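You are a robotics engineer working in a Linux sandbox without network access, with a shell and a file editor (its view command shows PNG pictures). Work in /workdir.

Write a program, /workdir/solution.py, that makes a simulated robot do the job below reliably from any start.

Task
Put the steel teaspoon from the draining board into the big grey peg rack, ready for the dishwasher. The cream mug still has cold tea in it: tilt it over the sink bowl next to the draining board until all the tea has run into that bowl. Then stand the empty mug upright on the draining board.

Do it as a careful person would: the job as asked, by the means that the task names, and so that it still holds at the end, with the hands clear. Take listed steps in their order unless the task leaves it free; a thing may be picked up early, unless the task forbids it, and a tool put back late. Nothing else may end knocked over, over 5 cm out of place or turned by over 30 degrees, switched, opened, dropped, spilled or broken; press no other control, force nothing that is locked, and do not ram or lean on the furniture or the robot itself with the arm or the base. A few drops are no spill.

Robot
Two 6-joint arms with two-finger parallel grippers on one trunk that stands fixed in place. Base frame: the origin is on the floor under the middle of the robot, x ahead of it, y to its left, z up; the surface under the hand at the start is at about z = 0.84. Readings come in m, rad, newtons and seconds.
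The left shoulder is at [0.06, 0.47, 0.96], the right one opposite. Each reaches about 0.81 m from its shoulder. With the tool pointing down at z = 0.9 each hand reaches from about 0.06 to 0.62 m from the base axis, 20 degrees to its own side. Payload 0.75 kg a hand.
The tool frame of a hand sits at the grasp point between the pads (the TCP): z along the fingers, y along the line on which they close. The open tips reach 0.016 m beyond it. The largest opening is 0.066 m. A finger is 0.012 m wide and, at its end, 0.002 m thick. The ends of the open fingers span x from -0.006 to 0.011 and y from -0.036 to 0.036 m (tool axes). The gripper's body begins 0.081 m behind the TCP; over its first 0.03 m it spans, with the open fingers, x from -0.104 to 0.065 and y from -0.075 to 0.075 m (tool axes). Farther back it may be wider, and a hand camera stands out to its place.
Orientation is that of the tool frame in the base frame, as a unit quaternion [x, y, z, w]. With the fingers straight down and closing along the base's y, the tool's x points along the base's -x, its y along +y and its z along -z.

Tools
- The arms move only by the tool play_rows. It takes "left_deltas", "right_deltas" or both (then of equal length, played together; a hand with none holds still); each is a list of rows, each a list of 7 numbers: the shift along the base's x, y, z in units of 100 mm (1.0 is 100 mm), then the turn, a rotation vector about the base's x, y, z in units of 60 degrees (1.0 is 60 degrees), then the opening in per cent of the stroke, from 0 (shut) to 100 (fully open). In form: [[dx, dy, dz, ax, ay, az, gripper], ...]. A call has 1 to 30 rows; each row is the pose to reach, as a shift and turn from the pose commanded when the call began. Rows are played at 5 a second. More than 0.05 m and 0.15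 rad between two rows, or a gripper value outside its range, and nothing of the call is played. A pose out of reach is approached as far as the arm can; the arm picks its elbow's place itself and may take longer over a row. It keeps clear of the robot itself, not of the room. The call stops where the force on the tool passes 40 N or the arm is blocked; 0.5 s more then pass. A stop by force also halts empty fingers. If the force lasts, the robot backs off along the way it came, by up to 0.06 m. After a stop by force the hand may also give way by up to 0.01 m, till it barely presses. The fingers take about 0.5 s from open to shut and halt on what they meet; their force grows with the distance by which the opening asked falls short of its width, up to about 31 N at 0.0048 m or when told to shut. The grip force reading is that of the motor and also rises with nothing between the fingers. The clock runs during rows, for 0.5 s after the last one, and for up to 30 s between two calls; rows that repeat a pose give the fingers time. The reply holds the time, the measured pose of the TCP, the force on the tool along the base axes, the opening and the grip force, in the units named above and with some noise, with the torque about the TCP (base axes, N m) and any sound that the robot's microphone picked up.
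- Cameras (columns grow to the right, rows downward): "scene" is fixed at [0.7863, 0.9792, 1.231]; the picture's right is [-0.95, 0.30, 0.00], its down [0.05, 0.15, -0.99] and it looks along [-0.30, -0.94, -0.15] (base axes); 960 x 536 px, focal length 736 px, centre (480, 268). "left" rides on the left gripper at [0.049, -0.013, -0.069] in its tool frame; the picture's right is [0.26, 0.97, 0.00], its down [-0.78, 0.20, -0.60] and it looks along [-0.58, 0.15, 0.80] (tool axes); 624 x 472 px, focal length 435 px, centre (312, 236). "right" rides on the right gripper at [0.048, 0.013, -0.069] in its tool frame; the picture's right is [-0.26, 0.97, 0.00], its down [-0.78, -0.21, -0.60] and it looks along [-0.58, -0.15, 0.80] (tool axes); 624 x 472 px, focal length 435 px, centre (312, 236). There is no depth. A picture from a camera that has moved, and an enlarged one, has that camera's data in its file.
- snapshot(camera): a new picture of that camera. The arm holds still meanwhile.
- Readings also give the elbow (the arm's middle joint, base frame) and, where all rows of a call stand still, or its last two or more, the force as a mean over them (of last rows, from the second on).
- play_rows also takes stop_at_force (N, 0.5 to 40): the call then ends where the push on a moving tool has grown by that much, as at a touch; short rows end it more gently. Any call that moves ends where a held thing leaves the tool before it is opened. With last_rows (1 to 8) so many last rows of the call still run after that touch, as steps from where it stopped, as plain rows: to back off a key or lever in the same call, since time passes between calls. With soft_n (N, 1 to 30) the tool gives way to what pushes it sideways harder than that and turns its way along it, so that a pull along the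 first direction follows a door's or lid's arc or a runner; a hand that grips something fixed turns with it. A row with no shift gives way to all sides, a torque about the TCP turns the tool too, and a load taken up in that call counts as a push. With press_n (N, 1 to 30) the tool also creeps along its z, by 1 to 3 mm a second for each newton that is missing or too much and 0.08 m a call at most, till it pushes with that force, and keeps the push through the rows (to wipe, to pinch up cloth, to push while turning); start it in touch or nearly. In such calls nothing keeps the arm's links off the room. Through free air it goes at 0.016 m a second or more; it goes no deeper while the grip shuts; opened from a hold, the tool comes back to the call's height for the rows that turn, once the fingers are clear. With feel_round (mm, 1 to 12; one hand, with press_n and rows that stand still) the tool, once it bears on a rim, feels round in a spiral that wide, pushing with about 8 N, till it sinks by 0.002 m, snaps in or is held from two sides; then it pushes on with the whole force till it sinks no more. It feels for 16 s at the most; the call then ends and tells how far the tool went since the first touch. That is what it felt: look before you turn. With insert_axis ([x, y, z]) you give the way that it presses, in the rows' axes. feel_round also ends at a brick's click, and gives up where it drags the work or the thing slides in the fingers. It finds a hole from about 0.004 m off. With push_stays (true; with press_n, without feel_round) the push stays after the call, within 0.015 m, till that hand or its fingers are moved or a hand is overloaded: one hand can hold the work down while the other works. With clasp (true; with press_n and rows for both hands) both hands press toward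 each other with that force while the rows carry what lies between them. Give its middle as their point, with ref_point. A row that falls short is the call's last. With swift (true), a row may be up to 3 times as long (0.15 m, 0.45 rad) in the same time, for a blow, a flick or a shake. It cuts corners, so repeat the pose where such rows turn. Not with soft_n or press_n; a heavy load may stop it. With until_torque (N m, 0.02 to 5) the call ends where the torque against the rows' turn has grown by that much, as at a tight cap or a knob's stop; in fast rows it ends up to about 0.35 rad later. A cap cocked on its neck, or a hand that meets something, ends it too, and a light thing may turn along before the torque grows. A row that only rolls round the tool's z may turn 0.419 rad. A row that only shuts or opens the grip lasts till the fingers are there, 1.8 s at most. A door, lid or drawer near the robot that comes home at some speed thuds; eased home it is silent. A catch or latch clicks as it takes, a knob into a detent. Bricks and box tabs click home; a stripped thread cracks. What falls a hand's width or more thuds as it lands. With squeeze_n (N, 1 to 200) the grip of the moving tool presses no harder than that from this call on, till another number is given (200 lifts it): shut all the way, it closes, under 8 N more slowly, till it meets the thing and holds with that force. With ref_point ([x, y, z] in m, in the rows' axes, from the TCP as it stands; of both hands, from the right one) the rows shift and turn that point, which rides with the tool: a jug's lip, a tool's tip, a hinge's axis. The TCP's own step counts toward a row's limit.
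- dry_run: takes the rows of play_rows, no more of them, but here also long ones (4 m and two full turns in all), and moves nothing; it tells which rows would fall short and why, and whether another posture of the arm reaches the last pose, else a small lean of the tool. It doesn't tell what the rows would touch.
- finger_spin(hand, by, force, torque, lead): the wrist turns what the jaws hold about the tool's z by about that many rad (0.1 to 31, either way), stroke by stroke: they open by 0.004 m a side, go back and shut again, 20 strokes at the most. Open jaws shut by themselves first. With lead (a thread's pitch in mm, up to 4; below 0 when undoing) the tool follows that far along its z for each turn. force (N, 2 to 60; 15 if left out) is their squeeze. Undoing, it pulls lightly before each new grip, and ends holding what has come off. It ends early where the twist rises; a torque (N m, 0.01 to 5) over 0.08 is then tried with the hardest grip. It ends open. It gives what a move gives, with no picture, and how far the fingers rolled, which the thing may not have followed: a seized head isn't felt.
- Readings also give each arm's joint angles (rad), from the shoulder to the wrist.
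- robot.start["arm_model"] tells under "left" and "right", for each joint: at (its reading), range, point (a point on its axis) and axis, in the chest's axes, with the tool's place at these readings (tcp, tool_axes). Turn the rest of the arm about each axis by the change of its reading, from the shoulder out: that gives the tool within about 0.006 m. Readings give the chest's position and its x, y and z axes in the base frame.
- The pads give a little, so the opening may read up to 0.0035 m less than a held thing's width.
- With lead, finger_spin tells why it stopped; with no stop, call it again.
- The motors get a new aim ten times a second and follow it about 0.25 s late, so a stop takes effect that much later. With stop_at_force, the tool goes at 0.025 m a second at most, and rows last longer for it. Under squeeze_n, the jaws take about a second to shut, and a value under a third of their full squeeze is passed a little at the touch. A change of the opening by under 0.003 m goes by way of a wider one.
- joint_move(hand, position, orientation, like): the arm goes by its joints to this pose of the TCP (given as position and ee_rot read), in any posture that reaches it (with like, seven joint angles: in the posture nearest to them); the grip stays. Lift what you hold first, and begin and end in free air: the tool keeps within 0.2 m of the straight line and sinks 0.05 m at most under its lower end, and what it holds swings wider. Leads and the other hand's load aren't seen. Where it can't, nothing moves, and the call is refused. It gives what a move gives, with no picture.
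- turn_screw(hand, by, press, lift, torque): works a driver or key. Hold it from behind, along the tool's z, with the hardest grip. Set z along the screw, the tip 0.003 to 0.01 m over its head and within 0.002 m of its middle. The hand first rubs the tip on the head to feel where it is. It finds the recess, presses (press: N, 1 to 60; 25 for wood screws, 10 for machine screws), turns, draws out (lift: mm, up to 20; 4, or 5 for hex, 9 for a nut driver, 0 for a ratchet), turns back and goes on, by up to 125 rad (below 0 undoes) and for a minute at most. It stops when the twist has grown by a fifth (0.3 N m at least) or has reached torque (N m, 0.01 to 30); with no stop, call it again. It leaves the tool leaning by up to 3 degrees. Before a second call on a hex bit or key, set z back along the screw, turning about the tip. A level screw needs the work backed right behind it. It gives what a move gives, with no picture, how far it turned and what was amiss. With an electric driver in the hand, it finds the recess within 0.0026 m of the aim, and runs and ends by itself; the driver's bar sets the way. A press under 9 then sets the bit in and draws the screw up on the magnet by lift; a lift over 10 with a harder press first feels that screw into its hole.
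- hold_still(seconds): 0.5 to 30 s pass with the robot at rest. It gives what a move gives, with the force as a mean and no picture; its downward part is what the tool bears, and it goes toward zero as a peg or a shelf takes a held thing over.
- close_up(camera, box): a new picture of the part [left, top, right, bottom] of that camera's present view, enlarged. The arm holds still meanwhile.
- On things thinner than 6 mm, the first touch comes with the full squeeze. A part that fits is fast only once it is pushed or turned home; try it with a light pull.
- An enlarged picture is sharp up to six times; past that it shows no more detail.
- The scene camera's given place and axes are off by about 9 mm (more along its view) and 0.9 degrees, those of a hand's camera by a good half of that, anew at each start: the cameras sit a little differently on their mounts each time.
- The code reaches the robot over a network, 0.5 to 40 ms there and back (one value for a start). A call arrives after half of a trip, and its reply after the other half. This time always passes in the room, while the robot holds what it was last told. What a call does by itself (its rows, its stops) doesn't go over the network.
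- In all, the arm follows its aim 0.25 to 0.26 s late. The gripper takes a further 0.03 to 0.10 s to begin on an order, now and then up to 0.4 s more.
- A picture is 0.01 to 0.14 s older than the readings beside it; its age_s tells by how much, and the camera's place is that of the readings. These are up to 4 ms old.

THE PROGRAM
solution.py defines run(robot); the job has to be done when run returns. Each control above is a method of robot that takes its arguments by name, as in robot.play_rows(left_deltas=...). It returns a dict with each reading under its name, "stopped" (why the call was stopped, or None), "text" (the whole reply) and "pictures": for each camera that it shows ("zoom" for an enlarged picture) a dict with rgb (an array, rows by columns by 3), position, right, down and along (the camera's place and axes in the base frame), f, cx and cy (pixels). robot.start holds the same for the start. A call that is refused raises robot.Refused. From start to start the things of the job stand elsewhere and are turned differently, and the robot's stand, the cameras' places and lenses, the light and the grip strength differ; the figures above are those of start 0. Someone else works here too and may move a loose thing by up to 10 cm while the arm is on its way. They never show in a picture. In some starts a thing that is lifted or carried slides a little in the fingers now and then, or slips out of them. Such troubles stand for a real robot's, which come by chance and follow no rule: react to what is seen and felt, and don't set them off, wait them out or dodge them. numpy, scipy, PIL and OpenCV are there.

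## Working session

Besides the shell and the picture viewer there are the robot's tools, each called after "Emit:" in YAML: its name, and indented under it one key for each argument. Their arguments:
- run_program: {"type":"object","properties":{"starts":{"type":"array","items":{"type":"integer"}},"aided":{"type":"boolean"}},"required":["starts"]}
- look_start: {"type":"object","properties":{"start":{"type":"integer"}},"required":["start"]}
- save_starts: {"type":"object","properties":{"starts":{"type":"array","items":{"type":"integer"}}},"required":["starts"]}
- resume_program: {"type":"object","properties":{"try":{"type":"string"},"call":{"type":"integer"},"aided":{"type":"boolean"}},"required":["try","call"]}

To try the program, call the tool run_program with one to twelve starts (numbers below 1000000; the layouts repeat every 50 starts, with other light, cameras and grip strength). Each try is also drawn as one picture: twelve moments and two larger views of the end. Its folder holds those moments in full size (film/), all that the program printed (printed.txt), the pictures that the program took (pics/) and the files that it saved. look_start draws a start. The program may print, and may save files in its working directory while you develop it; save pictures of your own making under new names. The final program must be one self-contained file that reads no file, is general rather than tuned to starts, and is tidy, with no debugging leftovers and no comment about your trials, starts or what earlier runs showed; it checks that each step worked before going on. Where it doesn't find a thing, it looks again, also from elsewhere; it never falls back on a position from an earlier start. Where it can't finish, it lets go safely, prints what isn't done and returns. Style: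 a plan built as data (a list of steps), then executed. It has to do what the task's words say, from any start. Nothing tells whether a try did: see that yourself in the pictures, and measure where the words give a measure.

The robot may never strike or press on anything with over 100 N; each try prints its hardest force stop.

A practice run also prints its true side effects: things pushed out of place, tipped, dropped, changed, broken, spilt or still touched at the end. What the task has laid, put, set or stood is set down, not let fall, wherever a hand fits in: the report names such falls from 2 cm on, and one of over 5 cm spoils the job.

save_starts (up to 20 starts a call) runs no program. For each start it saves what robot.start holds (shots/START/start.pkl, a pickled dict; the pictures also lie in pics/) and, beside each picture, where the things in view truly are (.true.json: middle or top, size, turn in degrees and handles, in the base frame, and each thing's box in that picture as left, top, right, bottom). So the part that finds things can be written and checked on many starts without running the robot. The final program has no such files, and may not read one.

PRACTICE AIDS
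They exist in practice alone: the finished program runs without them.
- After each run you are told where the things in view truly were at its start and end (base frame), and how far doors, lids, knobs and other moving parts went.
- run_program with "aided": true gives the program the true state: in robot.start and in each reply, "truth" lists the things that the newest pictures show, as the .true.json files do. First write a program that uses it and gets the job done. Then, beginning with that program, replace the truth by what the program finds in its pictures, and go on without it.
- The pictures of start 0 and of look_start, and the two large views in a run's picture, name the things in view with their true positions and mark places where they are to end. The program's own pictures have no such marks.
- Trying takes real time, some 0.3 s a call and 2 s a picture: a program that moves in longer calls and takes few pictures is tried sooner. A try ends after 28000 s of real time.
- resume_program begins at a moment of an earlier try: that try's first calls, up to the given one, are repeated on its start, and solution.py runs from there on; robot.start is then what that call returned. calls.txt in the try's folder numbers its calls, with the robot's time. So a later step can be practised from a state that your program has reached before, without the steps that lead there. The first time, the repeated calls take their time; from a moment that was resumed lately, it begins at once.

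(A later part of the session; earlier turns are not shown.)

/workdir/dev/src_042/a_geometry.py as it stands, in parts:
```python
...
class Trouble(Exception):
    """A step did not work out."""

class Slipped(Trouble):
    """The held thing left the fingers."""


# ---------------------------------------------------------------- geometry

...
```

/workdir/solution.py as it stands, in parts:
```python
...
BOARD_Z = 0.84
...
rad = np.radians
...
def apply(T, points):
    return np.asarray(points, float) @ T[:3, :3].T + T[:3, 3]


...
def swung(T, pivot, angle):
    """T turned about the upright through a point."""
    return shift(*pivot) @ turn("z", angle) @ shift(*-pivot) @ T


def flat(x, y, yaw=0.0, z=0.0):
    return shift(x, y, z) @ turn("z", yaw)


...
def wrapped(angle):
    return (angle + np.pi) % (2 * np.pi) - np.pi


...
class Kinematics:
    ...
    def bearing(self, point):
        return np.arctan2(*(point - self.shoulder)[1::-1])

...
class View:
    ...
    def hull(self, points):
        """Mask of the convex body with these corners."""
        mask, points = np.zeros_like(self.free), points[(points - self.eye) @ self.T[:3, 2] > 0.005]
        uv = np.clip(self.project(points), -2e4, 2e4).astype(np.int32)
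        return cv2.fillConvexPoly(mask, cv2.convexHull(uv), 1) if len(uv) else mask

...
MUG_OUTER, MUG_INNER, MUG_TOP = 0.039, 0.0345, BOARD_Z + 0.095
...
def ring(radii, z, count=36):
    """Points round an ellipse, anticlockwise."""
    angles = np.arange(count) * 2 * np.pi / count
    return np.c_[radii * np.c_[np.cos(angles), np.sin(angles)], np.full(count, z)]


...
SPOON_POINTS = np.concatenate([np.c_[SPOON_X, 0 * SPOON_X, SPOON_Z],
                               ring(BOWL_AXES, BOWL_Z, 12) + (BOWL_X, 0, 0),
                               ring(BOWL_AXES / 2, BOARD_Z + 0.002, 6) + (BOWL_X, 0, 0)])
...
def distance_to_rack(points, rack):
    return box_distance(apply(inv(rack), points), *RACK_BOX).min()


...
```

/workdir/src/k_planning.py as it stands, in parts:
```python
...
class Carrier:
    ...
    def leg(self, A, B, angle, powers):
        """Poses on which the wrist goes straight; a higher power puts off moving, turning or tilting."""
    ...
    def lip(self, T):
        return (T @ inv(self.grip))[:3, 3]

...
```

```bash
cd /workdir && cat src/h_hand.py src/k_planning.py
```

```text
# ---------------------------------------------------------------- the right hand

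STROKE, FULL_SQUEEZE = 0.066, 200  # m, N
FREE_Z = RIM_TOP + 0.035  # above this, the hand clears the rack and the mug
EMPTY_GAP = 0.0004  # shut fingers that are farther apart than this hold something
PLAY = np.array([0, 0.042, 0.014, 0, 0, 0])  # how far friction holds a rising joint back
SAG = np.array([0, 0.065, 0.043, 0, 0, 0])  # how far a joint gives way to a moment (rad per kg m)
STRENGTH = 1.15  # the moment (kg m) under which the shoulder can no longer rise
STRETCHED = 0.8  # with the elbow bent less than this, the joints' friction can read as a blow


def row(change, opening):
    return [*map(float, np.r_[change[3:] / 0.1, change[:3] / rad(60), 100 * opening / STROKE])]


def reading(reply, side="right"):
    return pose(reply[side + "_position"], Rotation.from_quat(reply[side + "_ee_rot"]).as_matrix())


class Hand:
    """Moves the right hand and takes its pictures, both in the calibrated frame."""

    def __init__(self, robot):
        self.robot, self.arm = robot, Kinematics(robot.start, "right")
        self.offsets, self.stand, self.mount = np.zeros(6), np.eye(4), np.eye(4)  # calibration
        self.trim = np.zeros(6)  # what the soft joints need on top of their goal
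        self.opening, self.squeeze, self.load, self.strength = STROKE, FULL_SQUEEZE, NO_LOAD, STRENGTH
        self.note(robot.start)
        self.camera = View(robot.start["pictures"]["right"]).without_fingers(self.read, STROKE)
        self.lens = inv(self.read) @ self.camera.T
        self.restart()

    def note(self, reply):
        self.reply, self.read = reply, reading(reply)
        self.joints, self.gap = self.arm.inverse(self.read), reply["right_finger_gap"]

    def restart(self):
        """Tell the arm outright to stay where it is, so that rows count from a known pose."""
        self.goal, self.rising = self.joints, np.zeros(6)
        self.aim = self.aim_for(self.goal)
        with contextlib.suppress(self.robot.Refused):
            self.note(self.robot.joint_move(
                hand="right", position=self.aim[:3, 3].tolist(),
                orientation=Rotation.from_matrix(self.aim[:3, :3]).as_quat().tolist(),
                like=list(self.reply["right_joint angles"])))

    def aim_for(self, q):
        """The pose to ask for, so that the soft joints arrive at these angles."""
        elbow, _, _, load = self.arm.levers(self.arm.places(q, self.load))
        moments = self.load.mass * np.array([0, load, load - elbow, 0, 0, 0])
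        return self.arm.forward(q + self.trim - self.rising * PLAY - moments * SAG)

    def pose_at(self, joints):
        return self.stand @ self.arm.forward(joints + self.offsets)

    def joints_for(self, T):
        return self.arm.inverse(inv(self.stand) @ T) - self.offsets

    def camera_at(self, joints, given):
        return self.pose_at(joints) @ inv(self.arm.forward(joints)) @ given @ self.mount

    @property
    def tool(self):
        """Where the tool is."""
        return self.pose_at(self.joints)

    @property
    def target(self):
        """Where the tool was last sent."""
        return self.pose_at(self.goal)

    @property
    def holding(self):
        return self.opening == 0 and self.gap > EMPTY_GAP

    def slack(self, T):
        return self.arm.slack(self.joints_for(T))

    def bend(self, T):
        return self.arm.bend(self.joints_for(T))

    def send(self, path):
        """Play joint angles, a row each; gives why that was stopped, or None."""
        if min(map(self.arm.slack, path)) < -0.1:
            raise Trouble("a pose is out of the arm's reach")
        aims = [self.aim]
        for q in path:
            self.rising = np.where(np.abs(q - self.goal) > 3e-4, q < self.goal, self.rising)
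            spare = self.strength - self.arm.levers(self.arm.places(q, self.load)) @ (*ARM_MASSES, self.load.mass)
            rows = int(max(self.goal[1] - q[1], 0) / (0.2 * max(spare, 0.02))) + 1
            for part in np.linspace(self.goal, q, rows + 1)[1:]:
                aims += line(aims[-1], self.aim_for(part), 0.048, 0.145)
            self.goal = q
        for k in range(1, len(aims), 30):
            batch = aims[k:k + 30]
            rows = [row(difference(aim, self.aim), self.opening) for aim in batch]
            self.note(self.robot.play_rows(right_deltas=rows, squeeze_n=self.squeeze))
            self.aim = batch[-1]
            if why := self.reply["stopped"]:
                self.restart()
                return why
        return None

    def play(self, path, stops=0):
        """Follow joint angles. Through free air, so many stops of the stretched arm are passed."""
        held = self.holding
        while why := self.send(path):
            reached = np.linalg.norm(np.array(path) - self.joints, axis=1).argmin()
            if "left the tool" in why:
                raise Slipped(why)
            if self.load.mass and path[-1][1] < self.joints[1] - 0.03:
                self.strength -= 0.02
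            if not stops or "limit" not in why or self.arm.bend(self.joints) > STRETCHED:
                raise Trouble(why)
            path, stops = path[min(reached + 2, len(path) - 1):], stops - 1
        if held and not self.holding:
            raise Slipped("the fingers are empty")

    def follow(self, poses, stops=0):
        self.play([self.joints_for(T) for T in poses], stops)

    def slide(self, T, step=0.015):
        """Go straight to a pose."""
        self.follow(line(self.target, T, step))

    def touch_down(self, T):
        """Lower the tool toward a pose until it bears on something. False if it never does."""
        for step in line(self.target, T, 0.003):
            before = self.tool[2, 3]
            self.follow([step])
            lag = self.tool[2, 3] - step[2, 3]
            if lag > 0.009 or (lag > 0.0045 and before - self.tool[2, 3] < 0.0008):
                return True
        return False

    def headroom(self, T):
        """How far the whole hand is above the height at which it clears everything."""
        return apply(T, hand_points(self.opening))[:, 2].min() - FREE_Z

    def swing(self, T):
        """Go to a pose by the joints, keeping high on the way."""
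        last = self.joints_for(T)
        steps = int(np.abs((last - self.goal) / (0.05, 0.05, 0.07, 0.1, 0.1, 0.13)).max()) + 1
        path = list(np.linspace(self.goal, last, steps + 1))
        ends = self.headroom(self.target), self.headroom(T)
        for k, q in enumerate(path):
            wanted = min(0, ends[0] + 0.012 * k, ends[1] + 0.012 * (steps - k))
            raised = self.joints_for(lifted(self.pose_at(q), wanted - self.headroom(self.pose_at(q))))
            if self.headroom(self.pose_at(q)) < wanted and self.arm.slack(raised) > 0:
                path[k] = raised
        self.play([*path[1:], last, last], stops=2)

    def rise(self):
        """Lift the hand clear, drawing it in where the arm is too short for that."""
        T = self.target
        inward = unit((self.arm.shoulder - T[:3, 3]) * (1, 1, 0))
        for _ in range(30):
            if self.headroom(T) >= 0:
                break
            T = lifted(T, 0.008)
            while self.bend(T) < 0.3:
                T = shift(*0.002 * inward) @ T
        self.follow(line(self.target, T, 0.008), stops=2)

    def settle(self, T, tolerance=0.002):
        """Work off the joints' lag at a pose, the shoulder always arriving from above."""
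        wanted = self.joints_for(T)
        for _ in range(5):
            self.play([wanted - 0.4 * PLAY] * 2 + [wanted] * 3, stops=1)
            if np.linalg.norm(difference(self.tool, T) * (0.1, 0.1, 0.1, 1, 1, 1)) < tolerance:
                break
            self.trim = np.clip(self.trim + 0.8 * (wanted - self.joints), -0.08, 0.08)

    def wait(self, rows):
        self.play([self.goal] * rows)

    def grip(self, opening, rows=4, squeeze=FULL_SQUEEZE):
        self.opening, self.squeeze = opening, squeeze
        self.wait(rows)

    def look(self):
        view = View(self.robot.snapshot(camera="right")["pictures"]["right"])
        view.T = self.camera_at(self.joints, view.given)
        return view.without_fingers(self.tool, self.gap)

    def facing(self, point, distance, heading=0.0, lean=0.0, roll=0.0):
        """The tool's pose from which the camera sees a point between the open fingers."""
        T = tool_pose((0, 0, 0), heading, lean, roll)
        ahead = apply(T @ self.lens, distance * unit(np.array([0.05, -0.08, 1])))
        return shift(*(point - ahead)) @ T

    def shown(self, T, points):
        """The share of these points that the camera would see past the open fingers."""
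        return self.camera.at(T @ self.lens).shows_points(points).mean()

    def viewpoint(self, points, distance, slope):
        """A handy pose for looking down at points; slope is the gaze's (x, y) per metre of drop."""
        middle, gaze, options = (points.min(0) + points.max(0)) / 2, unit(np.r_[slope, -1.0]), []
        bearing = self.arm.bearing(middle)
        for heading, lean, roll in itertools.product(range(-90, 91, 30), (-15, 0, 15, 30, 45),
                                                     range(0, 360, 20)):
            T = self.facing(middle, distance, bearing + rad(heading), rad(lean), rad(roll))
            askew = np.arccos(np.clip((T @ self.lens)[:3, 2] @ gaze, -1, 1))
            if askew < 0.8:
                lift = max(-self.headroom(T), 0)
                T = lifted(T, lift)
                if self.slack(T) > 0.06:
                    way = np.abs(self.joints_for(T) - self.goal).sum()
                    options.append((askew + 0.04 * way + 5 * lift - 2 * self.shown(T, points), T))
        if not options:
            raise Trouble("no place to look from")
        return min(options, key=first)[1]

    def look_at(self, points, distance, slope):
        self.swing(self.viewpoint(points, distance, slope))
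        return self.look()

    def calibrate(self, sightings):
        """Fit the joints' offsets, the arm's stand and the camera's mount to sightings of the rack.

        A sighting is (joint angles, camera pose as read, camera pose in the rack's frame).
        Gives the rack's pose and each sighting's misfit, below 1 for a good one.
        """
        likely = np.r_[rad([0.4, 0.4, 4, 4, 4]), rad([0.4] * 3), [0.005] * 3, rad([0.6] * 2), 0.003]
        shoulder = shift(*self.arm.shoulder)

        def misses(x):
            self.offsets, self.mount = np.r_[0, x[:5]], twist(x[5:11])
            self.stand = shoulder @ twist(np.r_[x[11:13], 0, 0, 0, x[13]]) @ inv(shoulder)
            rows = [difference(self.camera_at(joints, given), flat(*x[14:]) @ seen)
                    for joints, given, seen in sightings]
            return np.r_[np.ravel(rows / np.repeat([rad(0.06), 0.0005], 3)), x[:14] / likely]

        rack = sightings[-1][1] @ inv(sightings[-1][2])
        best = np.r_[np.zeros(14), apply(rack, RACK_FLOOR * UP)[:2], yaw_of(rack)]
        for loss in ("soft_l1", "cauchy"):
            best = least_squares(misses, best, loss=loss, f_scale=3, x_scale=0.01).x
        return flat(*best[14:]), np.sqrt((misses(best)[:-14].reshape(-1, 6) ** 2).mean(1)) / 2


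# ---------------------------------------------------------------- choosing grasps and paths

SPOON_OPENING, MUG_OPENING = 0.024, 0.024
RIM_CHORD, RIM_MIDDLE = 0.028, 0.036
CARRY_DEPTH, GLIDE_DEPTH = 0.06, 0.03  # how far the fingers go into the mug
HOVER = 0.125  # how far above the spoon the fingers clear the rack and the mug
FINGERS_IN_RACK = 0.017  # how near to its floor the pegs let the fingertips come
CARRY_HEIGHT = 0.022
POUR_START, POUR_END = rad(56), rad(115)  # no tea runs yet; all of it runs out
POUR_HEIGHT, THROW = BOARD_Z + 0.077, 0.03  # the lip's height; how far the stream carries
POUR_SPOTS = [(0.045, 0.045), (0.055, 0.055), (0.07, 0.07), (0.09, 0.09), (0.09, 0.055), (0.055, 0.09)]  # in the sink
FOREARM_RADIUS = 0.042

Pinch = namedtuple("Pinch", "tool frame side lean depth hover")
Pour = namedtuple("Pour", "cost carrier way tipping")


def shortfall(value, wanted):
    return max(1 - value / wanted, 0) ** 2


def stretch(bend):
    """The cost of carrying a load with the elbow bent by only so much."""
    return 25 * shortfall(bend, STRETCHED)


def spoon_grasp(hand, scene):
    """The pinch of the spoon's handle that keeps clearest of the rack and the mug."""
    options = []
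    for along, lean, tilt, roll in itertools.product(
            (-0.04, -0.022, -0.013, -0.004), range(-35, 36, 10), range(-32, 33, 4), (0, np.pi)):
        T = (scene.spoon @ shift(along) @ turn("x", rad(tilt)) @ turn("y", rad(lean)) @ DOWN
             @ turn("z", roll) @ TIPS)
        T = lifted(T, BOARD_Z - apply(T, finger_points(SPOON_OPENING))[:, 2].min())
        if min(hand.slack(T), hand.slack(lifted(T, HOVER))) < 0.06:
            continue
        points = apply(T, hand_points(SPOON_OPENING))
        room = min(distance_to_rack(points, scene.rack), distance_to_mug(points, scene.mug))
        if room > 0.002:
            cost = (12 * shortfall(room, 0.015) + (tilt / 8) ** 2 + ((lean + 17) / 20) ** 2
                    + ((along + 0.004) / 0.02) ** 2 + 0.1 * (roll > 0) + stretch(hand.bend(lifted(T, HOVER))) / 5)
            options.append((cost, T))
    if not options:
        raise Trouble("no room to grasp the spoon")
    return min(options, key=first)[1]


def spoon_release(hand, scene):
    """Where to let go: the fingers upright between four pegs, the spoon along a lane and as low as can be."""
    held, options = scene.spoon_in_hand, []
    hanging = -apply(DOWN @ TIPS @ held, SPOON_POINTS)[:, 2].min()
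    cells = np.arange(-3.5, 4) * PEG_PITCH
    for x, y, yaw in itertools.product(cells[:4], cells[3:], np.arange(4) * np.pi / 2):
        T = tool_pose((x, y, RACK_FLOOR + max(hanging, FINGERS_IN_RACK)), yaw) @ TIPS
        inside = np.abs(apply(T @ held, SPOON_POINTS)[:, :2]).max() < LAST_PEG - 0.01
        T = scene.rack @ T
        if inside and min(hand.slack(T), hand.slack(lifted(T, HOVER))) > 0.3:
            way = np.abs(hand.joints_for(T) - hand.goal)
            options.append((way @ (2, 2, 2, 0.5, 0.5, 0.3) + stretch(hand.bend(lifted(T, HOVER))), T))
    if not options:
        raise Trouble("no place in the rack is in reach")
    return min(options, key=first)[1]


def rim_pinch(lean, heading, side, roll, deepest):
    """A pinch of the mug's rim, with its poses in the mug's frame.

    A leaning finger spans a chord of the mug, so the more it leans, the less deep it goes.
    """
    width, frame = 2 * FINGER[0, 1], turn("z", heading)
    depth = min((RIM_CHORD - width * np.cos(lean)) / max(np.tan(lean), 1e-3), deepest)
    tips = depth * np.tan(lean) / 2, side * RIM_MIDDLE, MUG_TOP - depth + width / 2 * np.sin(lean)
    tool = frame @ tool_pose(tips, 0, lean, roll) @ TIPS
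    return Pinch(tool, frame, side, lean, depth, lifted(tool, depth + 0.02))


def mug_pinches(hand, scene, leans, deepest):
    """The pinches that the hand can get to, best first, each with its cost and its kind."""
    options = []
    for lean, heading, side, roll in itertools.product(leans, range(0, 360, 10), (-1, 1), (0, np.pi)):
        pinch = rim_pinch(rad(lean), rad(heading), side, roll, deepest)
        T = scene.mug @ pinch.tool
        slack = min(hand.slack(T), hand.slack(scene.mug @ pinch.hover))
        if slack < 0.04:
            continue
        points = apply(T, hand_points(MUG_OPENING))
        room = min(distance_to_rack(points, scene.rack),
                   box_distance(apply(inv(scene.mug), points), *MUG_HANDLE).min())
        if room > 0.004:
            cost = 6 * shortfall(room, 0.014) + (lean / 25) ** 2 + shortfall(slack, 0.3) + stretch(hand.bend(T))
            options.append((cost, (lean, side, roll), pinch))
    return sorted(options, key=first)


class Carrier:
    """Paths for the held mug, as lists of tool poses. The tea runs over the lip opposite the fingers."""

    def __init__(self, hand, scene, pinch, mass=MUG_MASS + TEA_MASS):
        self.hand, self.arm, self.scene, self.pinch = hand, hand.arm, scene, pinch
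        self.grip = shift(0, pinch.side * MUG_OUTER, -MUG_TOP) @ inv(pinch.frame) @ pinch.tool
        self.points = np.r_[hand_points(MUG_OPENING)[::3], apply(inv(pinch.tool), MUG_POINTS)]
        self.load = Load(mass, apply(inv(pinch.tool), MUG_CENTRE))
        self.to_wrist = shift(z=-hand.arm.hand)

    def tool(self, lip, heading, tilt):
        return shift(*lip) @ turn("z", heading) @ turn("x", self.pinch.side * tilt) @ self.grip

    def attitude(self, T):
        """The mug's heading and tilt."""
        lip = T @ inv(self.grip)
        return np.array([yaw_of(lip), np.arctan2(self.pinch.side * lip[2, 1], lip[2, 2])])

    def wrist(self, T):
        return (T @ self.to_wrist)[:3, 3]

    def by_elbow(self, T, height):
        """The pose that the elbow alone reaches from T, the wrist at this height and the tool unturned."""
        q = self.hand.joints_for(T)
        elbow, wrist = self.arm.places(q, NO_LOAD)[:2, 2]
        slopes = np.arccos(np.clip((wrist - elbow + np.array([0, height - self.wrist(T)[2]])) / self.arm.fore, -1, 1))
        q[2] += slopes[1] - slopes[0]
        return shift(*self.wrist(self.hand.pose_at(q)) - self.wrist(T)) @ T

    def raised(self):
        """The tool's pose with the mug just above its place on the board."""
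        T = self.scene.mug @ self.pinch.tool
        return self.by_elbow(T, self.wrist(T)[2] + CARRY_HEIGHT)

    def strain(self, poses, room):
        """The cost of a path; infinite where it is out of reach or leaves less than this room."""
        joints = np.array([self.hand.joints_for(T) for T in poses])
        slack = min(map(self.arm.slack, joints))
        if slack < 0.03 or np.abs(np.diff(joints, axis=0)).max() > 0.7:
            return np.inf
        places = np.array([self.arm.places(q, self.load) for q in joints])
        forearm = np.linspace(places[:, 0], places[:, 1], 12).reshape(-1, 3)
        for points, radius in ((np.concatenate([apply(T, self.points) for T in poses]), 0),
                               (forearm, FOREARM_RADIUS)):
            if distance_to_rack(points, self.scene.rack) < room + radius:
                return np.inf
            if self.load.mass and points[:, 2].min() - BOARD_Z < room + radius:
                return np.inf
        moments = self.arm.levers(places[1:]) @ (*ARM_MASSES, self.load.mass)
        effort = 300 * np.maximum(-np.diff(joints[:, 1]), 0) @ np.exp((moments - self.hand.strength) / 0.02)
        return effort + stretch(min(map(self.arm.bend, joints))) + shortfall(slack, 0.3)

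    def leg(self, A, B, angle, powers):
        """Poses on which the wrist goes straight; a higher power puts off moving, turning or tilting."""
        (heading, tilt), last_tilt = self.attitude(A), self.attitude(B)[1]
        start, step = self.wrist(A), self.wrist(B) - self.wrist(A)
        count = max(np.linalg.norm(step) / 0.015, abs(angle) / 0.08, abs(last_tilt - tilt) / 0.07)
        poses = []
        for moved, turned, tilted in np.linspace(0, 1, int(count) + 3)[:, None] ** powers:
            T = self.tool((0, 0, 0), heading + turned * angle, tilt + tilted * (last_tilt - tilt))
            T = shift(*start + moved * step - self.wrist(T)) @ T
            poses.append(lifted(T, max(BOARD_Z + CARRY_HEIGHT - 0.002 - apply(T, self.points)[:, 2].min(), 0)))
        return poses

    def way(self, A, B):
        """The cost and the poses of a low way from A to B."""
        late = 2 if self.attitude(A)[1] < self.attitude(B)[1] else 0.7
        angle = wrapped(self.attitude(B)[0] - self.attitude(A)[0])
        ways = [self.leg(A, B, angle, np.array(powers)) for powers in ((1, 1, late), (1, 2, late), (2, 1, 1), (1, 1, 1))]
        return min(((self.strain(poses, 0.005) + 0.04 * len(poses), poses) for poses in ways), key=first)

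    def lip(self, T):
        return (T @ inv(self.grip))[:3, 3]

    def tipping(self, start, floor, step):
        """Poses that tip the mug while the shoulder rests.

        The elbow keeps the lip low, though the wrist above a floor; the waist keeps it on its bearing.
        """
        poses, (heading, _) = [], self.attitude(start)
        for tilt in np.linspace(POUR_START, POUR_END, int((POUR_END - POUR_START) / step) + 2):
            T = self.tool(POUR_HEIGHT * UP, heading, tilt)
            T = self.by_elbow(shift(*self.wrist(start) - self.wrist(T)) @ T, max(self.wrist(T)[2], floor))
            poses.append(swung(T, self.arm.shoulder, self.arm.bearing(self.lip(start)) - self.arm.bearing(self.lip(T))))
        return poses

    def pours(self):
        """Ways to tip the mug over the sink, best first: the cost, the first pose and the wrist's floor."""
        options = []
        for spot, heading in itertools.product(POUR_SPOTS, rad(np.arange(0, 360, 15))):
            start = self.tool(apply(self.scene.sink, (*spot, POUR_HEIGHT)), heading, POUR_START)
            if self.hand.slack(start) < 0.05:
                continue
            throw = apply(turn("z", heading), (0, -self.pinch.side * THROW, 0))
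            for floor in BOARD_Z + np.array([0.085, 0.125, 0.165, 0.19]):
                poses = self.tipping(start, floor, 0.2)
                lips = np.array([self.lip(T) for T in poses[1:]])
                inside = -distance_to_sink(np.r_[lips, lips + throw], self.scene.sink).max()
                cost = self.strain(poses, 0.018) if inside > 0.025 else np.inf
                if cost < np.inf:
                    options.append((cost + 10 * shortfall(inside, 0.08) + 12 * (lips[:, 2].mean() - POUR_HEIGHT),
                                    start, floor))
        return sorted(options, key=first)


def plan_pour(hand, scene):
    """The best pinch for pouring, with the way to the sink and the poses that tip the mug."""
    pours, options = {}, []
    for cost, kind, pinch in mug_pinches(hand, scene, range(0, 26, 5), CARRY_DEPTH):
        if kind not in pours:
            pours[kind] = Carrier(hand, scene, pinch).pours()
        here, cost = hand.joints_for(scene.mug @ pinch.tool), cost + (CARRY_DEPTH - pinch.depth) / 0.005
        options += [(cost + more + 0.3 * np.abs(hand.joints_for(start) - here).sum(), pinch, start, floor)
                    for more, start, floor in pours[kind][:10]]
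    best = Pour(np.inf, None, None, None)
    for cost, pinch, start, floor in sorted(options, key=first)[:150]:
        if cost + 1.5 >= best.cost:
            break
        full, empty = Carrier(hand, scene, pinch), Carrier(hand, scene, pinch, MUG_MASS)
        more, way = full.way(full.raised(), start)
        if cost + more < best.cost:
            more += empty.way(start, empty.raised())[0]
            best = min(best, Pour(cost + more, full, way, full.tipping(start, floor, rad(2.5))), key=first)
    return best


def plan_glide(hand, scene):
    """The best pinch and path for sliding the mug to the board's near end, its handle clear of the rack."""
    places = [(20 * x - 20 * y + 4 * max(abs(wrapped(yaw - rad(90))) - rad(90), 0) ** 2, scene.sink @ flat(x, -y, yaw))
              for x in (0.07, 0.085, 0.11, 0.15) for y in (0.075, 0.082, 0.09) for yaw in rad(np.arange(0, 360, 15))]
    best = np.inf, None, None
    for tried, (cost, _, pinch) in enumerate(mug_pinches(hand, scene, range(10, 61, 5), GLIDE_DEPTH)[:60]):
        if tried > 12 and best[0] < cost + 4:
            break
        carrier, options = Carrier(hand, scene, pinch, 0), []
        for more, place in places:
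            if min(hand.slack(place @ pinch.tool), hand.slack(place @ pinch.hover)) > 0.06:
                room = distance_to_rack(apply(place @ pinch.tool, carrier.points), scene.rack)
                angle = abs(wrapped(yaw_of(place) - yaw_of(scene.mug)))
                options += [(cost + more + 8 * shortfall(room, 0.025) + 0.3 * angle, place)] * int(room > 0.004)
        for total, place in sorted(options, key=first)[:12]:
            if total < best[0]:
                poses = [lifted(mug @ pinch.tool, 0.002) for mug in [scene.mug, *line(scene.mug, place, 0.008)]]
                best = min(best, (total + carrier.strain(poses, 0.003), pinch, poses), key=first)
    if best[0] == np.inf:
        raise Trouble("the mug is out of reach")
    return best[1:]
```

```bash
cd /workdir && cat src/m_survey.py src/s_steps.py
```

```text
# ---------------------------------------------------------------- looking for things

LOOKOUTS = [(0.30, -0.22, 1.15), (0.24, -0.12, 1.15), (0.36, -0.32, 1.15), (0.22, -0.32, 1.15)]
# Heading, lean and roll (degrees) of the tool for the calibration's pictures.
CALIBRATION_VIEWS = [(0, 0, 0), (0, 15, 60), (90, 45, -150), (60, 35, 180), (-60, 30, -120),
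                     (-30, -15, -120), (-30, 45, 150), (70, 0, 0), (30, 30, -150), (-30, 20, -90)]

# A thing is sought at spots given in the frame of another, and from the given slopes of the gaze.
Thing = namedtuple("Thing", "name find in_place points beside spots slopes")
SINK = Thing("sink", find_sink, None, SINK_LINE[1:-1], "rack",
             [(-0.24, 0.42), (-0.3, 0.46), (-0.16, 0.4), (-0.22, 0.52)],
             [(0, 0), (0, 0.5), (-0.2, 0.2), (0.1, -0.3)])
MUG = Thing("mug", find_mug, mug_in_place, MUG_POINTS[MUG_POINTS[:, 2] > BOARD_Z + 0.05], "sink",
            [(0.19, -0.06), (0.07, -0.06), (0.29, -0.06)],
            [(0.35, 0), (0, 0), (0.1, 0.3), (0.1, -0.3)])
SPOON = Thing("spoon", find_spoon, spoon_in_place, SPOON_POINTS, "sink",
              [(0.04, -0.06), (0.14, -0.07), (0.02, -0.1), (0.24, -0.07)],
              [(0.1, -0.25), (0, 0), (0.3, -0.1), (-0.2, -0.1)])


@dataclasses.dataclass
class Scene:
    """Poses of the things as last seen, and what is planned for the one in the hand."""

    rack: np.ndarray = None
    sink: np.ndarray = None
    mug: np.ndarray = None
    spoon: np.ndarray = None
    spoon_in_hand: np.ndarray = None
    doubted: np.ndarray = None
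    glides: int = 0
    pour: Pour = None
    put_back: callable = None


def apart(A, B, points):
    return np.linalg.norm(apply(A, points) - apply(B, points), axis=1).max()


def stands_on_board(scene):
    x, y = (inv(scene.sink) @ scene.mug)[:2, 3]
    return x > 0.052 and y < BOARD_END - 0.03


def unhidden(view, scene, thing):
    """The view without the rack, and without the mug where that may hide the thing."""
    bodies = [apply(scene.rack, RACK_CORNERS)]
    if thing is SPOON:
        bodies.append(apply(scene.mug, MUG_POINTS))
    return view.without(*bodies)


def locate(hand, scene, thing):
    """Look round until pictures from different places agree on the thing's pose."""
    guess, views, spots = getattr(scene, thing.name), [], itertools.cycle(thing.spots)
    for slope in 3 * thing.slopes:
        if guess is None:
            area = ring(0.08, thing.points[:, 2].mean(), 12) + (*next(spots), 0)
            view = hand.look_at(apply(getattr(scene, thing.beside), area), 0.3, slope)
        else:
            view = hand.look_at(apply(guess, thing.points), 0.24, slope)
        view = unhidden(view, scene, thing)
        found, trust = thing.find([view], scene)
        if views and np.linalg.norm(found[:3, 3] - guess[:3, 3]) < 0.012:
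            views.append(view)
            guess, trust = thing.find(views[-3:], scene)
            if trust >= 1:
                setattr(scene, thing.name, guess)
                return
        else:
            guess, views = (found, [view]) if trust >= 0.8 else (None, [])
    raise Trouble(f"the {thing.name} is not to be seen")


def confirm(hand, scene, thing):
    """A last look before the fingers close in, unless the thing was doubted and found there again."""
    place = getattr(scene, thing.name)
    if scene.doubted is None or apart(place, scene.doubted, thing.points) > 0.01:
        if not thing.in_place(hand.look(), place):
            scene.doubted = place
            raise Trouble(f"the {thing.name} has moved")


# ---------------------------------------------------------------- the steps

SPOON_RELEASE_OPENING = 0.016
SPOON_SQUEEZE = 5  # N; a hard pinch would shoot a slipping spoon away


def park_left_hand(hand, scene):
    here = reading(hand.reply, "left")
    if here[1, 3] < 0.4:
        poses = line(here, pose((0.31, 0.47, max(here[2, 3], 1.15)), here[:3, :3]), 0.03)
        hand.note(hand.robot.play_rows(left_deltas=[row(difference(T, here), STROKE) for T in poses]))
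    if hand.reply["left_position"][1] < 0.4:
        raise Trouble("the left hand is still in the way")


def calibrate(hand, scene):
    sightings, rack = [], None

    def sight(T):
        hand.swing(T)
        view = hand.look()
        seen = sight_rack(view, rack)
        if seen is not None:
            sightings.append((hand.joints, view.given, seen))
        return seen is not None

    if not any(sight(tool_pose(spot)) for spot in LOOKOUTS):
        raise Trouble("the rack is not to be seen")
    rack, misfit = hand.calibrate(sightings)
    for angles in CALIBRATION_VIEWS:
        T = hand.facing(rack_corner(rack), 0.27, *rad(angles))
        if (misfit < 2).sum() < 7 and hand.slack(T) > 0.03 and sight(T):
            rack, misfit = hand.calibrate(sightings)
    if (misfit < 2).sum() < 5 or misfit[-2:].min() > 2:
        raise Trouble("the pictures of the rack disagree")
    scene.rack = rack


def locate_sink(hand, scene):
    locate(hand, scene, SINK)


def locate_rack(hand, scene):
    for slope in ((0.2, 0), (0, 0), (0.3, -0.3), (0.4, 0.2)):
        view = hand.look_at(rack_corner(scene.rack) + ring(0.06, 0, 12), 0.28, slope)
        if rack_in_place(view, scene.rack):
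            return
        if (seen := sight_rack(view)) is not None:
            T = view.T @ inv(seen)
            scene.rack = flat(*apply(T, RACK_FLOOR * UP)[:2], yaw_of(T))
    raise Trouble("the rack is not to be seen")


def pinch(hand, narrowest, widest):
    """Shut the fingers on a thing of about this thickness."""
    hand.grip(0, 6)
    if not narrowest < hand.gap < widest:
        raise Trouble(f"the fingers shut to {1000 * hand.gap:.1f} mm")


def pick_up_spoon(hand, scene):
    locate(hand, scene, MUG)
    locate(hand, scene, SPOON)
    T = spoon_grasp(hand, scene)
    hand.swing(lifted(T, HOVER))
    hand.grip(SPOON_OPENING, 2)
    hand.slide(lifted(T, 0.018))
    hand.settle(lifted(T, 0.018))
    confirm(hand, scene, SPOON)
    hand.slide(lifted(T, 0.006), 0.004)
    hand.touch_down(lifted(T, -0.012))
    if hand.tool[2, 3] > T[2, 3] + 0.006:
        raise Trouble("the fingers did not get down to the board")
    for opening in (0.012, 0.007):
        hand.grip(opening, 3)
        if hand.gap > opening + 0.002:  # a fingertip has caught on an edge of the board
            hand.follow([lifted(T, 0.002)] * 3)
            hand.touch_down(lifted(T, -0.012))
    pinch(hand, EMPTY_GAP, 0.012)
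    hand.grip(0, 3, SPOON_SQUEEZE)
    scene.spoon_in_hand, scene.put_back = inv(T) @ scene.spoon, put_spoon_back
    aside = scene.rack[:3, 1] * np.clip(0.015 - distance_to_rack(apply(scene.spoon, SPOON_POINTS), scene.rack), 0, 0.008)
    hand.slide(shift(*aside) @ lifted(T, 0.03), 0.006)
    hand.slide(shift(*aside) @ lifted(T, HOVER))


def rack_spoon(hand, scene):
    T = spoon_release(hand, scene)
    hand.swing(lifted(T, HOVER))
    if not rack_in_place(hand.look().without(apply(hand.tool @ scene.spoon_in_hand, SPOON_POINTS)), scene.rack):
        raise Trouble("the rack has moved")
    for height, tolerance in ((0.068, 0.004), (0.02, 0.001)):
        hand.slide(lifted(T, height), 0.008)
        hand.settle(lifted(T, height), tolerance)
    hand.slide(T, 0.003)
    release(hand, scene, SPOON_RELEASE_OPENING)


def put_spoon_back(hand, scene):
    T = scene.spoon @ inv(scene.spoon_in_hand)
    hand.rise()
    hand.swing(lifted(T, HOVER))
    hand.slide(lifted(T, 0.015))
    hand.touch_down(lifted(T, -0.012))
    release(hand, scene, SPOON_RELEASE_OPENING)


def check_spoon(hand, scene):
    spots = [(-0.125, 0.1), (-0.125, 0.0), (-0.03, 0.12), (-0.03, 0.0)]
    spots.insert(0, apply(inv(scene.rack) @ hand.target @ scene.spoon_in_hand, BOARD_Z * UP)[:2])
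    for spot in spots:
        area = ring(0.07, RACK_FLOOR, 12) + (*np.clip(spot, -0.15, 0.15), 0)
        if find_racked_spoon([hand.look_at(apply(scene.rack, area), 0.26, (0, 0))], scene)[1] >= 1:
            return
    raise Trouble("the spoon is not to be seen in the rack")


def pinch_mug(hand, scene, rim):
    T, hover = scene.mug @ rim.tool, scene.mug @ rim.hover
    hand.swing(hover)
    hand.grip(MUG_OPENING, 2)
    hand.settle(lifted(hover, -0.01))
    confirm(hand, scene, MUG)
    hand.slide(lifted(hover, -0.026), 0.006)
    confirm(hand, scene, MUG)
    hand.slide(T, 0.006)
    hand.settle(T)
    if np.linalg.norm(difference(hand.tool, T)[3:]) > 0.007:
        raise Trouble("the fingers did not get astride the mug's rim")
    pinch(hand, 0.002, 0.011)


def glide_mug(hand, scene):
    """Slide the mug to the board's near end, where the arm is strongest."""
    rim, path = plan_glide(hand, scene)
    pinch_mug(hand, scene, rim)
    hand.follow(path + path[-1:], stops=2)
    scene.mug, scene.glides = lifted(path[-1], -0.002) @ inv(rim.tool), scene.glides + 1
    release(hand, scene, MUG_OPENING)


def fetch_mug(hand, scene):
    for _ in range(4):
        locate(hand, scene, MUG)
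        if stands_on_board(scene) and (inv(scene.sink) @ scene.mug)[0, 3] < 0.1 + 0.03 * scene.glides:
            scene.pour = plan_pour(hand, scene)
            if scene.pour.cost < 6 + 18 * scene.glides:
                return
        glide_mug(hand, scene)
    raise Trouble("no way to hold the mug for pouring")


def pick_up_mug(hand, scene):
    carrier = scene.pour.carrier
    pinch_mug(hand, scene, carrier.pinch)
    hand.load, scene.put_back = carrier.load, stand_mug
    hand.follow(line(hand.target, carrier.raised(), 0.005) + [carrier.raised()] * 2)
    if find_slide(hand.look(), hand.tool @ inv(carrier.pinch.tool)) > 0.012:
        raise Slipped("the mug has slid in the fingers")


def pour_tea(hand, scene):
    _, carrier, way, tipping = scene.pour
    hand.follow(way + tipping + tipping[-1:] * 15, stops=2)
    if carrier.attitude(hand.tool)[1] < POUR_END - rad(10):
        raise Trouble("the mug did not tip far enough")
    hand.load = hand.load._replace(mass=MUG_MASS)


def stand_mug(hand, scene):
    _, carrier, _, tipping = scene.pour
    slide = max(find_slide(hand.look(), hand.tool @ inv(carrier.pinch.tool)), 0)
    tilt = carrier.attitude(hand.target)[1]
    path = [T for T in tipping[::2] if carrier.attitude(T)[1] < tilt][::-1] or [hand.target]
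    carrier = Carrier(hand, scene, carrier.pinch._replace(tool=lifted(carrier.pinch.tool, slide)), hand.load.mass)
    above = carrier.raised()
    if tilt > rad(3):
        hand.follow(path + carrier.way(path[-1], above)[1], stops=2)
        hand.settle(above)
    if not hand.touch_down(lifted(hand.target, -CARRY_HEIGHT - slide - 0.022)):
        raise Trouble("the mug does not come to stand")
    release(hand, scene, MUG_OPENING)


def check_mug(hand, scene):
    for _ in range(3):
        locate(hand, scene, MUG)
        if stands_on_board(scene):
            return
        glide_mug(hand, scene)
    raise Trouble("the mug does not stand wholly on the draining board")


def withdraw(hand, scene):
    hand.swing(tool_pose(LOOKOUTS[0]))


def release(hand, scene, opening):
    """Open the fingers this far, then lift the hand clear."""
    hand.grip(opening, 5)
    hand.load, scene.put_back = NO_LOAD, None
    hand.rise()
    hand.trim = np.zeros(6)
    hand.grip(STROKE, 2)


def let_go(hand, scene):
    """Set down what is held and lift the hand clear. False where that cannot be done."""
    for _ in range(TRIES):
        try:
            if hand.holding and scene.put_back:
                scene.put_back(hand, scene)
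            else:
                release(hand, scene, max(hand.opening, SPOON_OPENING))
            return True
        except (Trouble, hand.robot.Refused) as trouble:
            print(f"Could not draw the hand clear: {trouble}")
    return False


# ---------------------------------------------------------------- the plan

# After trouble in a step, the robot lets go and takes the plan up again at the step's fallback.
# When a step has used up its tries, the robot gives up and goes on at the step named last.
Step = namedtuple("Step", "aim action fallback given_up")
PLAN = [
    Step("move the left hand aside", park_left_hand, park_left_hand, None),
    Step("calibrate on the rack", calibrate, calibrate, None),
    Step("find the sink", locate_sink, calibrate, withdraw),
    Step("find the rack", locate_rack, calibrate, withdraw),
    Step("pick up the spoon", pick_up_spoon, locate_rack, fetch_mug),
    Step("lay the spoon in the rack", rack_spoon, check_spoon, fetch_mug),
    Step("see that the spoon is in the rack", check_spoon, locate_rack, fetch_mug),
    Step("get the mug within easy reach", fetch_mug, fetch_mug, withdraw),
    Step("pick up the mug", pick_up_mug, fetch_mug, withdraw),
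    Step("pour the tea into the sink", pour_tea, fetch_mug, withdraw),
    Step("stand the mug on the draining board", stand_mug, check_mug, withdraw),
    Step("see that the mug stands upright on the board", check_mug, check_mug, withdraw),
    Step("take the hand away", withdraw, withdraw, None),
]
TRIES = 6


def run(robot):
    hand, scene = Hand(robot), Scene()
    actions, failures = [step.action for step in PLAN] + [None], collections.Counter()
    index, undone = 0, []
    while index < len(PLAN):
        step = PLAN[index]
        try:
            step.action(hand, scene)
            index += 1
        except (Trouble, robot.Refused) as trouble:
            print(f"Could not {step.aim}: {trouble}")
            failures[step] += 1
            clear = let_go(hand, scene)
            if clear and failures[step] < TRIES:
                index = actions.index(step.fallback)
            else:
                onward = actions.index(step.given_up if clear else None)
                undone, index = undone + PLAN[index:onward], onward
    print("Not done: " + "; ".join(step.aim for step in undone) if undone else "Done.")
```

```bash
cd /workdir && mkdir -p dev/src_053 && cp src/*.py dev/src_053/ && python3 - <<'EOF'
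import re
def sub(path, a, b):
    s = open(path).read()
    assert a in s, (path, a)
    open(path, 'w').write(s.replace(a, b))
sub('src/a_geometry.py', '''class Slipped(Trouble):
    """The held thing left the fingers."""


''', '')
sub('src/h_hand.py', 'raise Slipped(', 'raise Trouble(')
sub('src/s_steps.py', 'raise Slipped(', 'raise Trouble(')
EOF
cat src/[a-y]_*.py > solution.py && python3 -m py_compile solution.py && awk 'length > 118 {print FILENAME": "FNR": "length": "$0}' src/*.py; wc -l solution.py
```

```text
src/f_finding.py: 183: 119:     a, b, c, d = (view.hull(apply(mug, np.r_[ring(MUG_OUTER + more, BOARD_Z), ring(MUG_OUTER + more, MUG_TOP + more)]))
src/k_planning.py: 163: 121:         ways = [self.leg(A, B, angle, np.array(powers)) for powers in ((1, 1, late), (1, 2, late), (2, 1, 1), (1, 1, 1))]
src/k_planning.py: 178: 120:             poses.append(swung(T, self.arm.shoulder, self.arm.bearing(self.lip(start)) - self.arm.bearing(self.lip(T))))
src/k_planning.py: 223: 119:     places = [(20 * x - 20 * y + 4 * max(abs(wrapped(yaw - rad(90))) - rad(90), 0) ** 2, scene.sink @ flat(x, -y, yaw))
src/s_steps.py: 82: 121:     aside = scene.rack[:3, 1] * np.clip(0.015 - distance_to_rack(apply(scene.spoon, SPOON_POINTS), scene.rack), 0, 0.008)
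1544 solution.py
```

```bash
cd /workdir && python3 - <<'EOF'
def sub(path, a, b):
    s = open(path).read()
    assert a in s, (path, a)
    open(path, 'w').write(s.replace(a, b))
sub('src/f_finding.py', '''    a, b, c, d = (view.hull(apply(mug, np.r_[ring(MUG_OUTER + more, BOARD_Z), ring(MUG_OUTER + more, MUG_TOP + more)]))
                  for more in (-0.009, -0.002, 0.004, 0.011))
''', '''    bodies = (np.r_[ring(MUG_OUTER + more, BOARD_Z), ring(MUG_OUTER + more, MUG_TOP + more)]
              for more in (-0.009, -0.002, 0.004, 0.011))
    a, b, c, d = (view.hull(apply(mug, body)) for body in bodies)
''')
sub('src/k_planning.py', '''        ways = [self.leg(A, B, angle, np.array(powers)) for powers in ((1, 1, late), (1, 2, late), (2, 1, 1), (1, 1, 1))]
''', '''        ways = [self.leg(A, B, angle, np.array(powers))
                for powers in ((1, 1, late), (1, 2, late), (2, 1, 1), (1, 1, 1))]
''')
sub('src/k_planning.py', '''            poses.append(swung(T, self.arm.shoulder, self.arm.bearing(self.lip(start)) - self.arm.bearing(self.lip(T))))
''', '''            drift = self.arm.bearing(self.lip(T)) - self.arm.bearing(self.lip(start))
            poses.append(swung(T, self.arm.shoulder, -drift))
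''')
sub('src/k_planning.py', '''    places = [(20 * x - 20 * y + 4 * max(abs(wrapped(yaw - rad(90))) - rad(90), 0) ** 2, scene.sink @ flat(x, -y, yaw))
              for x in (0.07, 0.085, 0.11, 0.15) for y in (0.075, 0.082, 0.09) for yaw in rad(np.arange(0, 360, 15))]
''', '''    spots = itertools.product((0.07, 0.085, 0.11, 0.15), (0.075, 0.082, 0.09), rad(np.arange(0, 360, 15)))
    places = [(20 * (x - y) + 4 * max(abs(wrapped(yaw - rad(90))) - rad(90), 0) ** 2, scene.sink @ flat(x, -y, yaw))
              for x, y, yaw in spots]
''')
sub('src/s_steps.py', '''    aside = scene.rack[:3, 1] * np.clip(0.015 - distance_to_rack(apply(scene.spoon, SPOON_POINTS), scene.rack), 0, 0.008)
''', '''    room = distance_to_rack(apply(scene.spoon, SPOON_POINTS), scene.rack)
    aside = scene.rack[:3, 1] * np.clip(0.015 - room, 0, 0.008)
''')
EOF
cat src/[a-y]_*.py > solution.py && python3 -m py_compile solution.py && awk 'length > 118 {print FILENAME": "FNR": "length": "$0}' src/*.py; wc -l solution.py; grep -n "open(\|pickle\|truth\|import os\|sleep" solution.py
```

```text
1549 solution.py
```

Emit:
run_program:
  starts: [151,156,161,167,173,178,183,187]
  aided: false

```text
start 151: the program ran to its end; ended at 282 s after 152 calls; force stops 0; side effects: none; picture: runs/054_start151/film.png
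truly, at the start (base frame, m): teaspoon middle [0.355, -0.076, 0.845], turned 73.0 degrees; grey peg rack top [0.566, -0.416, 0.852], turned -90.0 degrees; tea-stained mug middle [0.58, -0.079, 0.887], turned -39.0 degrees; right sink bowl middle [0.603, 0.239, 0.69], turned -90.0 degrees; draining board top [0.59, -0.35, 0.84], turned -90.0 degrees; grey peg rack middle [0.566, -0.416, 0.891], turned -90.0 degrees
truly, at the end (base frame, m): teaspoon middle [0.493, -0.235, 0.86], turned 5.0 degrees; grey peg rack top [0.567, -0.416, 0.852], turned -90.0 degrees; tea-stained mug middle [0.439, -0.101, 0.887], turned 0.0 degrees; right sink bowl middle [0.603, 0.239, 0.69], turned -90.0 degrees; draining board top [0.59, -0.35, 0.84], turned -90.0 degrees; grey peg rack middle [0.567, -0.416, 0.891], turned -90.0 degrees
Done.

start 156: the program ran to its end; ended at 217 s after 119 calls; force stops 0; side effects: none; picture: runs/054_start156/film.png
truly, at the start (base frame, m): teaspoon middle [0.397, -0.128, 0.846], turned 77.0 degrees; grey peg rack top [0.623, -0.466, 0.852], turned -90.0 degrees; tea-stained mug middle [0.589, -0.135, 0.887], turned 9.0 degrees; right sink bowl middle [0.603, 0.189, 0.69], turned -90.0 degrees; draining board top [0.59, -0.4, 0.84], turned -90.0 degrees; grey peg rack middle [0.623, -0.466, 0.891], turned -90.0 degrees
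truly, at the end (base frame, m): teaspoon middle [0.5, -0.291, 0.86], turned 0.0 degrees; grey peg rack top [0.624, -0.466, 0.852], turned -90.0 degrees; tea-stained mug middle [0.442, -0.145, 0.887], turned 12.0 degrees; right sink bowl middle [0.603, 0.189, 0.69], turned -90.0 degrees; draining board top [0.59, -0.4, 0.84], turned -90.0 degrees
Done.

start 161: the program ran to its end; ended at 267 s after 153 calls; force stops 0; side effects: none; picture: runs/054_start161/film.png
truly, at the start (base frame, m): teaspoon middle [0.355, -0.082, 0.846], turned 74.0 degrees; grey peg rack top [0.629, -0.416, 0.852], turned -90.0 degrees; tea-stained mug middle [0.507, -0.107, 0.887], turned -172.0 degrees; right sink bowl middle [0.603, 0.239, 0.69], turned -90.0 degrees
truly, at the end (base frame, m): teaspoon middle [0.506, -0.242, 0.86], turned -1.0 degrees; grey peg rack top [0.629, -0.416, 0.852], turned -90.0 degrees; tea-stained mug middle [0.413, -0.1, 0.887], turned -172.0 degrees; right sink bowl middle [0.603, 0.239, 0.69], turned -90.0 degrees; draining board top [0.59, -0.35, 0.84], turned -90.0 degrees
Could not pick up the spoon: the fingers are empty
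Done.

start 167: the program ran to its end; ended at 258 s after 144 calls; force stops 0; side effects: none; picture: runs/054_start167/film.png
truly, at the start (base frame, m): teaspoon middle [0.388, -0.151, 0.846], turned 172.0 degrees; grey peg rack top [0.603, -0.466, 0.852], turned -90.0 degrees; tea-stained mug middle [0.572, -0.162, 0.887], turned 0.0 degrees; right sink bowl middle [0.604, 0.189, 0.69], turned -90.0 degrees; draining board top [0.59, -0.4, 0.84], turned -90.0 degrees; grey peg rack middle [0.603, -0.466, 0.891], turned -90.0 degrees
truly, at the end (base frame, m): teaspoon middle [0.532, -0.386, 0.86], turned 87.0 degrees; tea-stained mug middle [0.453, -0.15, 0.887], turned 4.0 degrees; right sink bowl middle [0.604, 0.189, 0.69], turned -90.0 degrees; draining board top [0.59, -0.4, 0.84], turned -90.0 degrees
Could not pick up the spoon: the spoon has moved
Done.

start 173: the program ran to its end; ended at 228 s after 125 calls; force stops 0; side effects: none; picture: runs/054_start173/film.png
truly, at the start (base frame, m): teaspoon middle [0.355, -0.04, 0.846], turned -90.0 degrees; grey peg rack top [0.569, -0.366, 0.852], turned -90.0 degrees; tea-stained mug middle [0.437, -0.033, 0.887], turned 88.0 degrees; right sink bowl middle [0.554, 0.289, 0.69], turned -90.0 degrees; draining board top [0.54, -0.3, 0.84], turned -90.0 degrees; grey peg rack middle [0.569, -0.366, 0.891], turned -90.0 degrees; swing spout middle [0.827, 0.358, 1.15], turned to 0.0 degrees (shut 0.0, open 125.0)
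truly, at the end (base frame, m): teaspoon middle [0.491, -0.242, 0.86], turned -89.0 degrees; grey peg rack top [0.569, -0.366, 0.852], turned -90.0 degrees; tea-stained mug middle [0.368, -0.018, 0.887], turned 107.0 degrees; right sink bowl middle [0.554, 0.289, 0.69], turned -90.0 degrees; draining board top [0.54, -0.3, 0.84], turned -90.0 degrees; grey peg rack middle [0.569, -0.366, 0.891], turned -90.0 degrees; swing spout middle [0.827, 0.358, 1.15], turned to 0.0 degrees (shut 0.0, open 125.0)
truly, parts that move: swing spout turns from 0 (shut) to 125 (open) degrees: 0 at the start, 0 to 0 on the way, 0 at the end
Done.

start 178: the program ran to its end; ended at 242 s after 135 calls; force stops 0; side effects: none; picture: runs/054_start178/film.png
truly, at the start (base frame, m): teaspoon middle [0.383, -0.13, 0.846], turned -97.0 degrees; grey peg rack top [0.614, -0.469, 0.852], turned -91.0 degrees; tea-stained mug middle [0.504, -0.119, 0.887], turned 173.0 degrees; right sink bowl middle [0.603, 0.189, 0.69], turned -90.0 degrees; dishwasher power key middle [0.312, -0.327, 0.776], slid to -0.0 (shut 0.0, open 0.002); grey peg rack middle [0.614, -0.469, 0.891], turned -91.0 degrees
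truly, at the end (base frame, m): teaspoon middle [0.539, -0.342, 0.86], turned -90.0 degrees; grey peg rack top [0.614, -0.469, 0.852], turned -91.0 degrees; tea-stained mug middle [0.419, -0.139, 0.887], turned 127.0 degrees; right sink bowl middle [0.603, 0.189, 0.69], turned -90.0 degrees; draining board top [0.59, -0.4, 0.84], turned -90.0 degrees; dishwasher power key middle [0.312, -0.327, 0.776], slid to -0.0 (shut 0.0, open 0.002)
truly, parts that move: dishwasher power key slides from 0 (shut) to 2 (open) mm: -0 at the start, -0 to -0 on the way, -0 at the end; dishwasher start key slides from 0 (shut) to 2 (open) mm: -0 at the start, -0 to -0 on the way, -0 at the end; dishwasher door turns from 0 (shut) to 90 (open) degrees: 0 at the start, 0 to 0 on the way, 0 at the end; swing spout turns from 0 (shut) to 125 (open) degrees: 0 at the start, 0 to 0 on the way, 0 at the end
Done.

start 183: the program ran to its end; ended at 267 s after 152 calls; force stops 0; side effects: teaspoon was dropped, not set down; teaspoon was let fall 12 cm into its place; picture: runs/054_start183/film.png
truly, at the start (base frame, m): teaspoon middle [0.32, -0.099, 0.847], turned -90.0 degrees; grey peg rack top [0.534, -0.425, 0.852], turned -90.0 degrees; tea-stained mug middle [0.47, -0.099, 0.887], turned -25.0 degrees; right sink bowl middle [0.554, 0.239, 0.69], turned -90.0 degrees; draining board top [0.54, -0.35, 0.84], turned -90.0 degrees; grey peg rack middle [0.534, -0.425, 0.891], turned -90.0 degrees
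truly, at the end (base frame, m): teaspoon middle [0.524, -0.249, 0.861], turned -171.0 degrees; grey peg rack top [0.534, -0.425, 0.852], turned -90.0 degrees; tea-stained mug middle [0.392, -0.102, 0.887], turned -5.0 degrees; right sink bowl middle [0.554, 0.239, 0.69], turned -90.0 degrees; grey peg rack middle [0.534, -0.425, 0.891], turned -90.0 degrees
Could not pick up the spoon: the fingers are empty
Could not lay the spoon in the rack: stopped in row 11 (right hand): the held thing left the tool; the commanded pose is now the measured one
Done.

start 187: the program ran to its end; ended at 234 s after 131 calls; force stops 0; side effects: none; picture: runs/054_start187/film.png
truly, at the start (base frame, m): teaspoon middle [0.412, -0.126, 0.846], turned -88.0 degrees; grey peg rack top [0.611, -0.466, 0.852], turned -90.0 degrees; tea-stained mug middle [0.498, -0.133, 0.887], turned -91.0 degrees; right sink bowl middle [0.604, 0.189, 0.69], turned -90.0 degrees; draining board top [0.59, -0.4, 0.84], turned -90.0 degrees
truly, at the end (base frame, m): teaspoon middle [0.533, -0.349, 0.86], turned -91.0 degrees; grey peg rack top [0.611, -0.466, 0.852], turned -90.0 degrees; tea-stained mug middle [0.414, -0.152, 0.887], turned -171.0 degrees; right sink bowl middle [0.604, 0.189, 0.69], turned -90.0 degrees; draining board top [0.59, -0.4, 0.84], turned -90.0 degrees
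Done.
```

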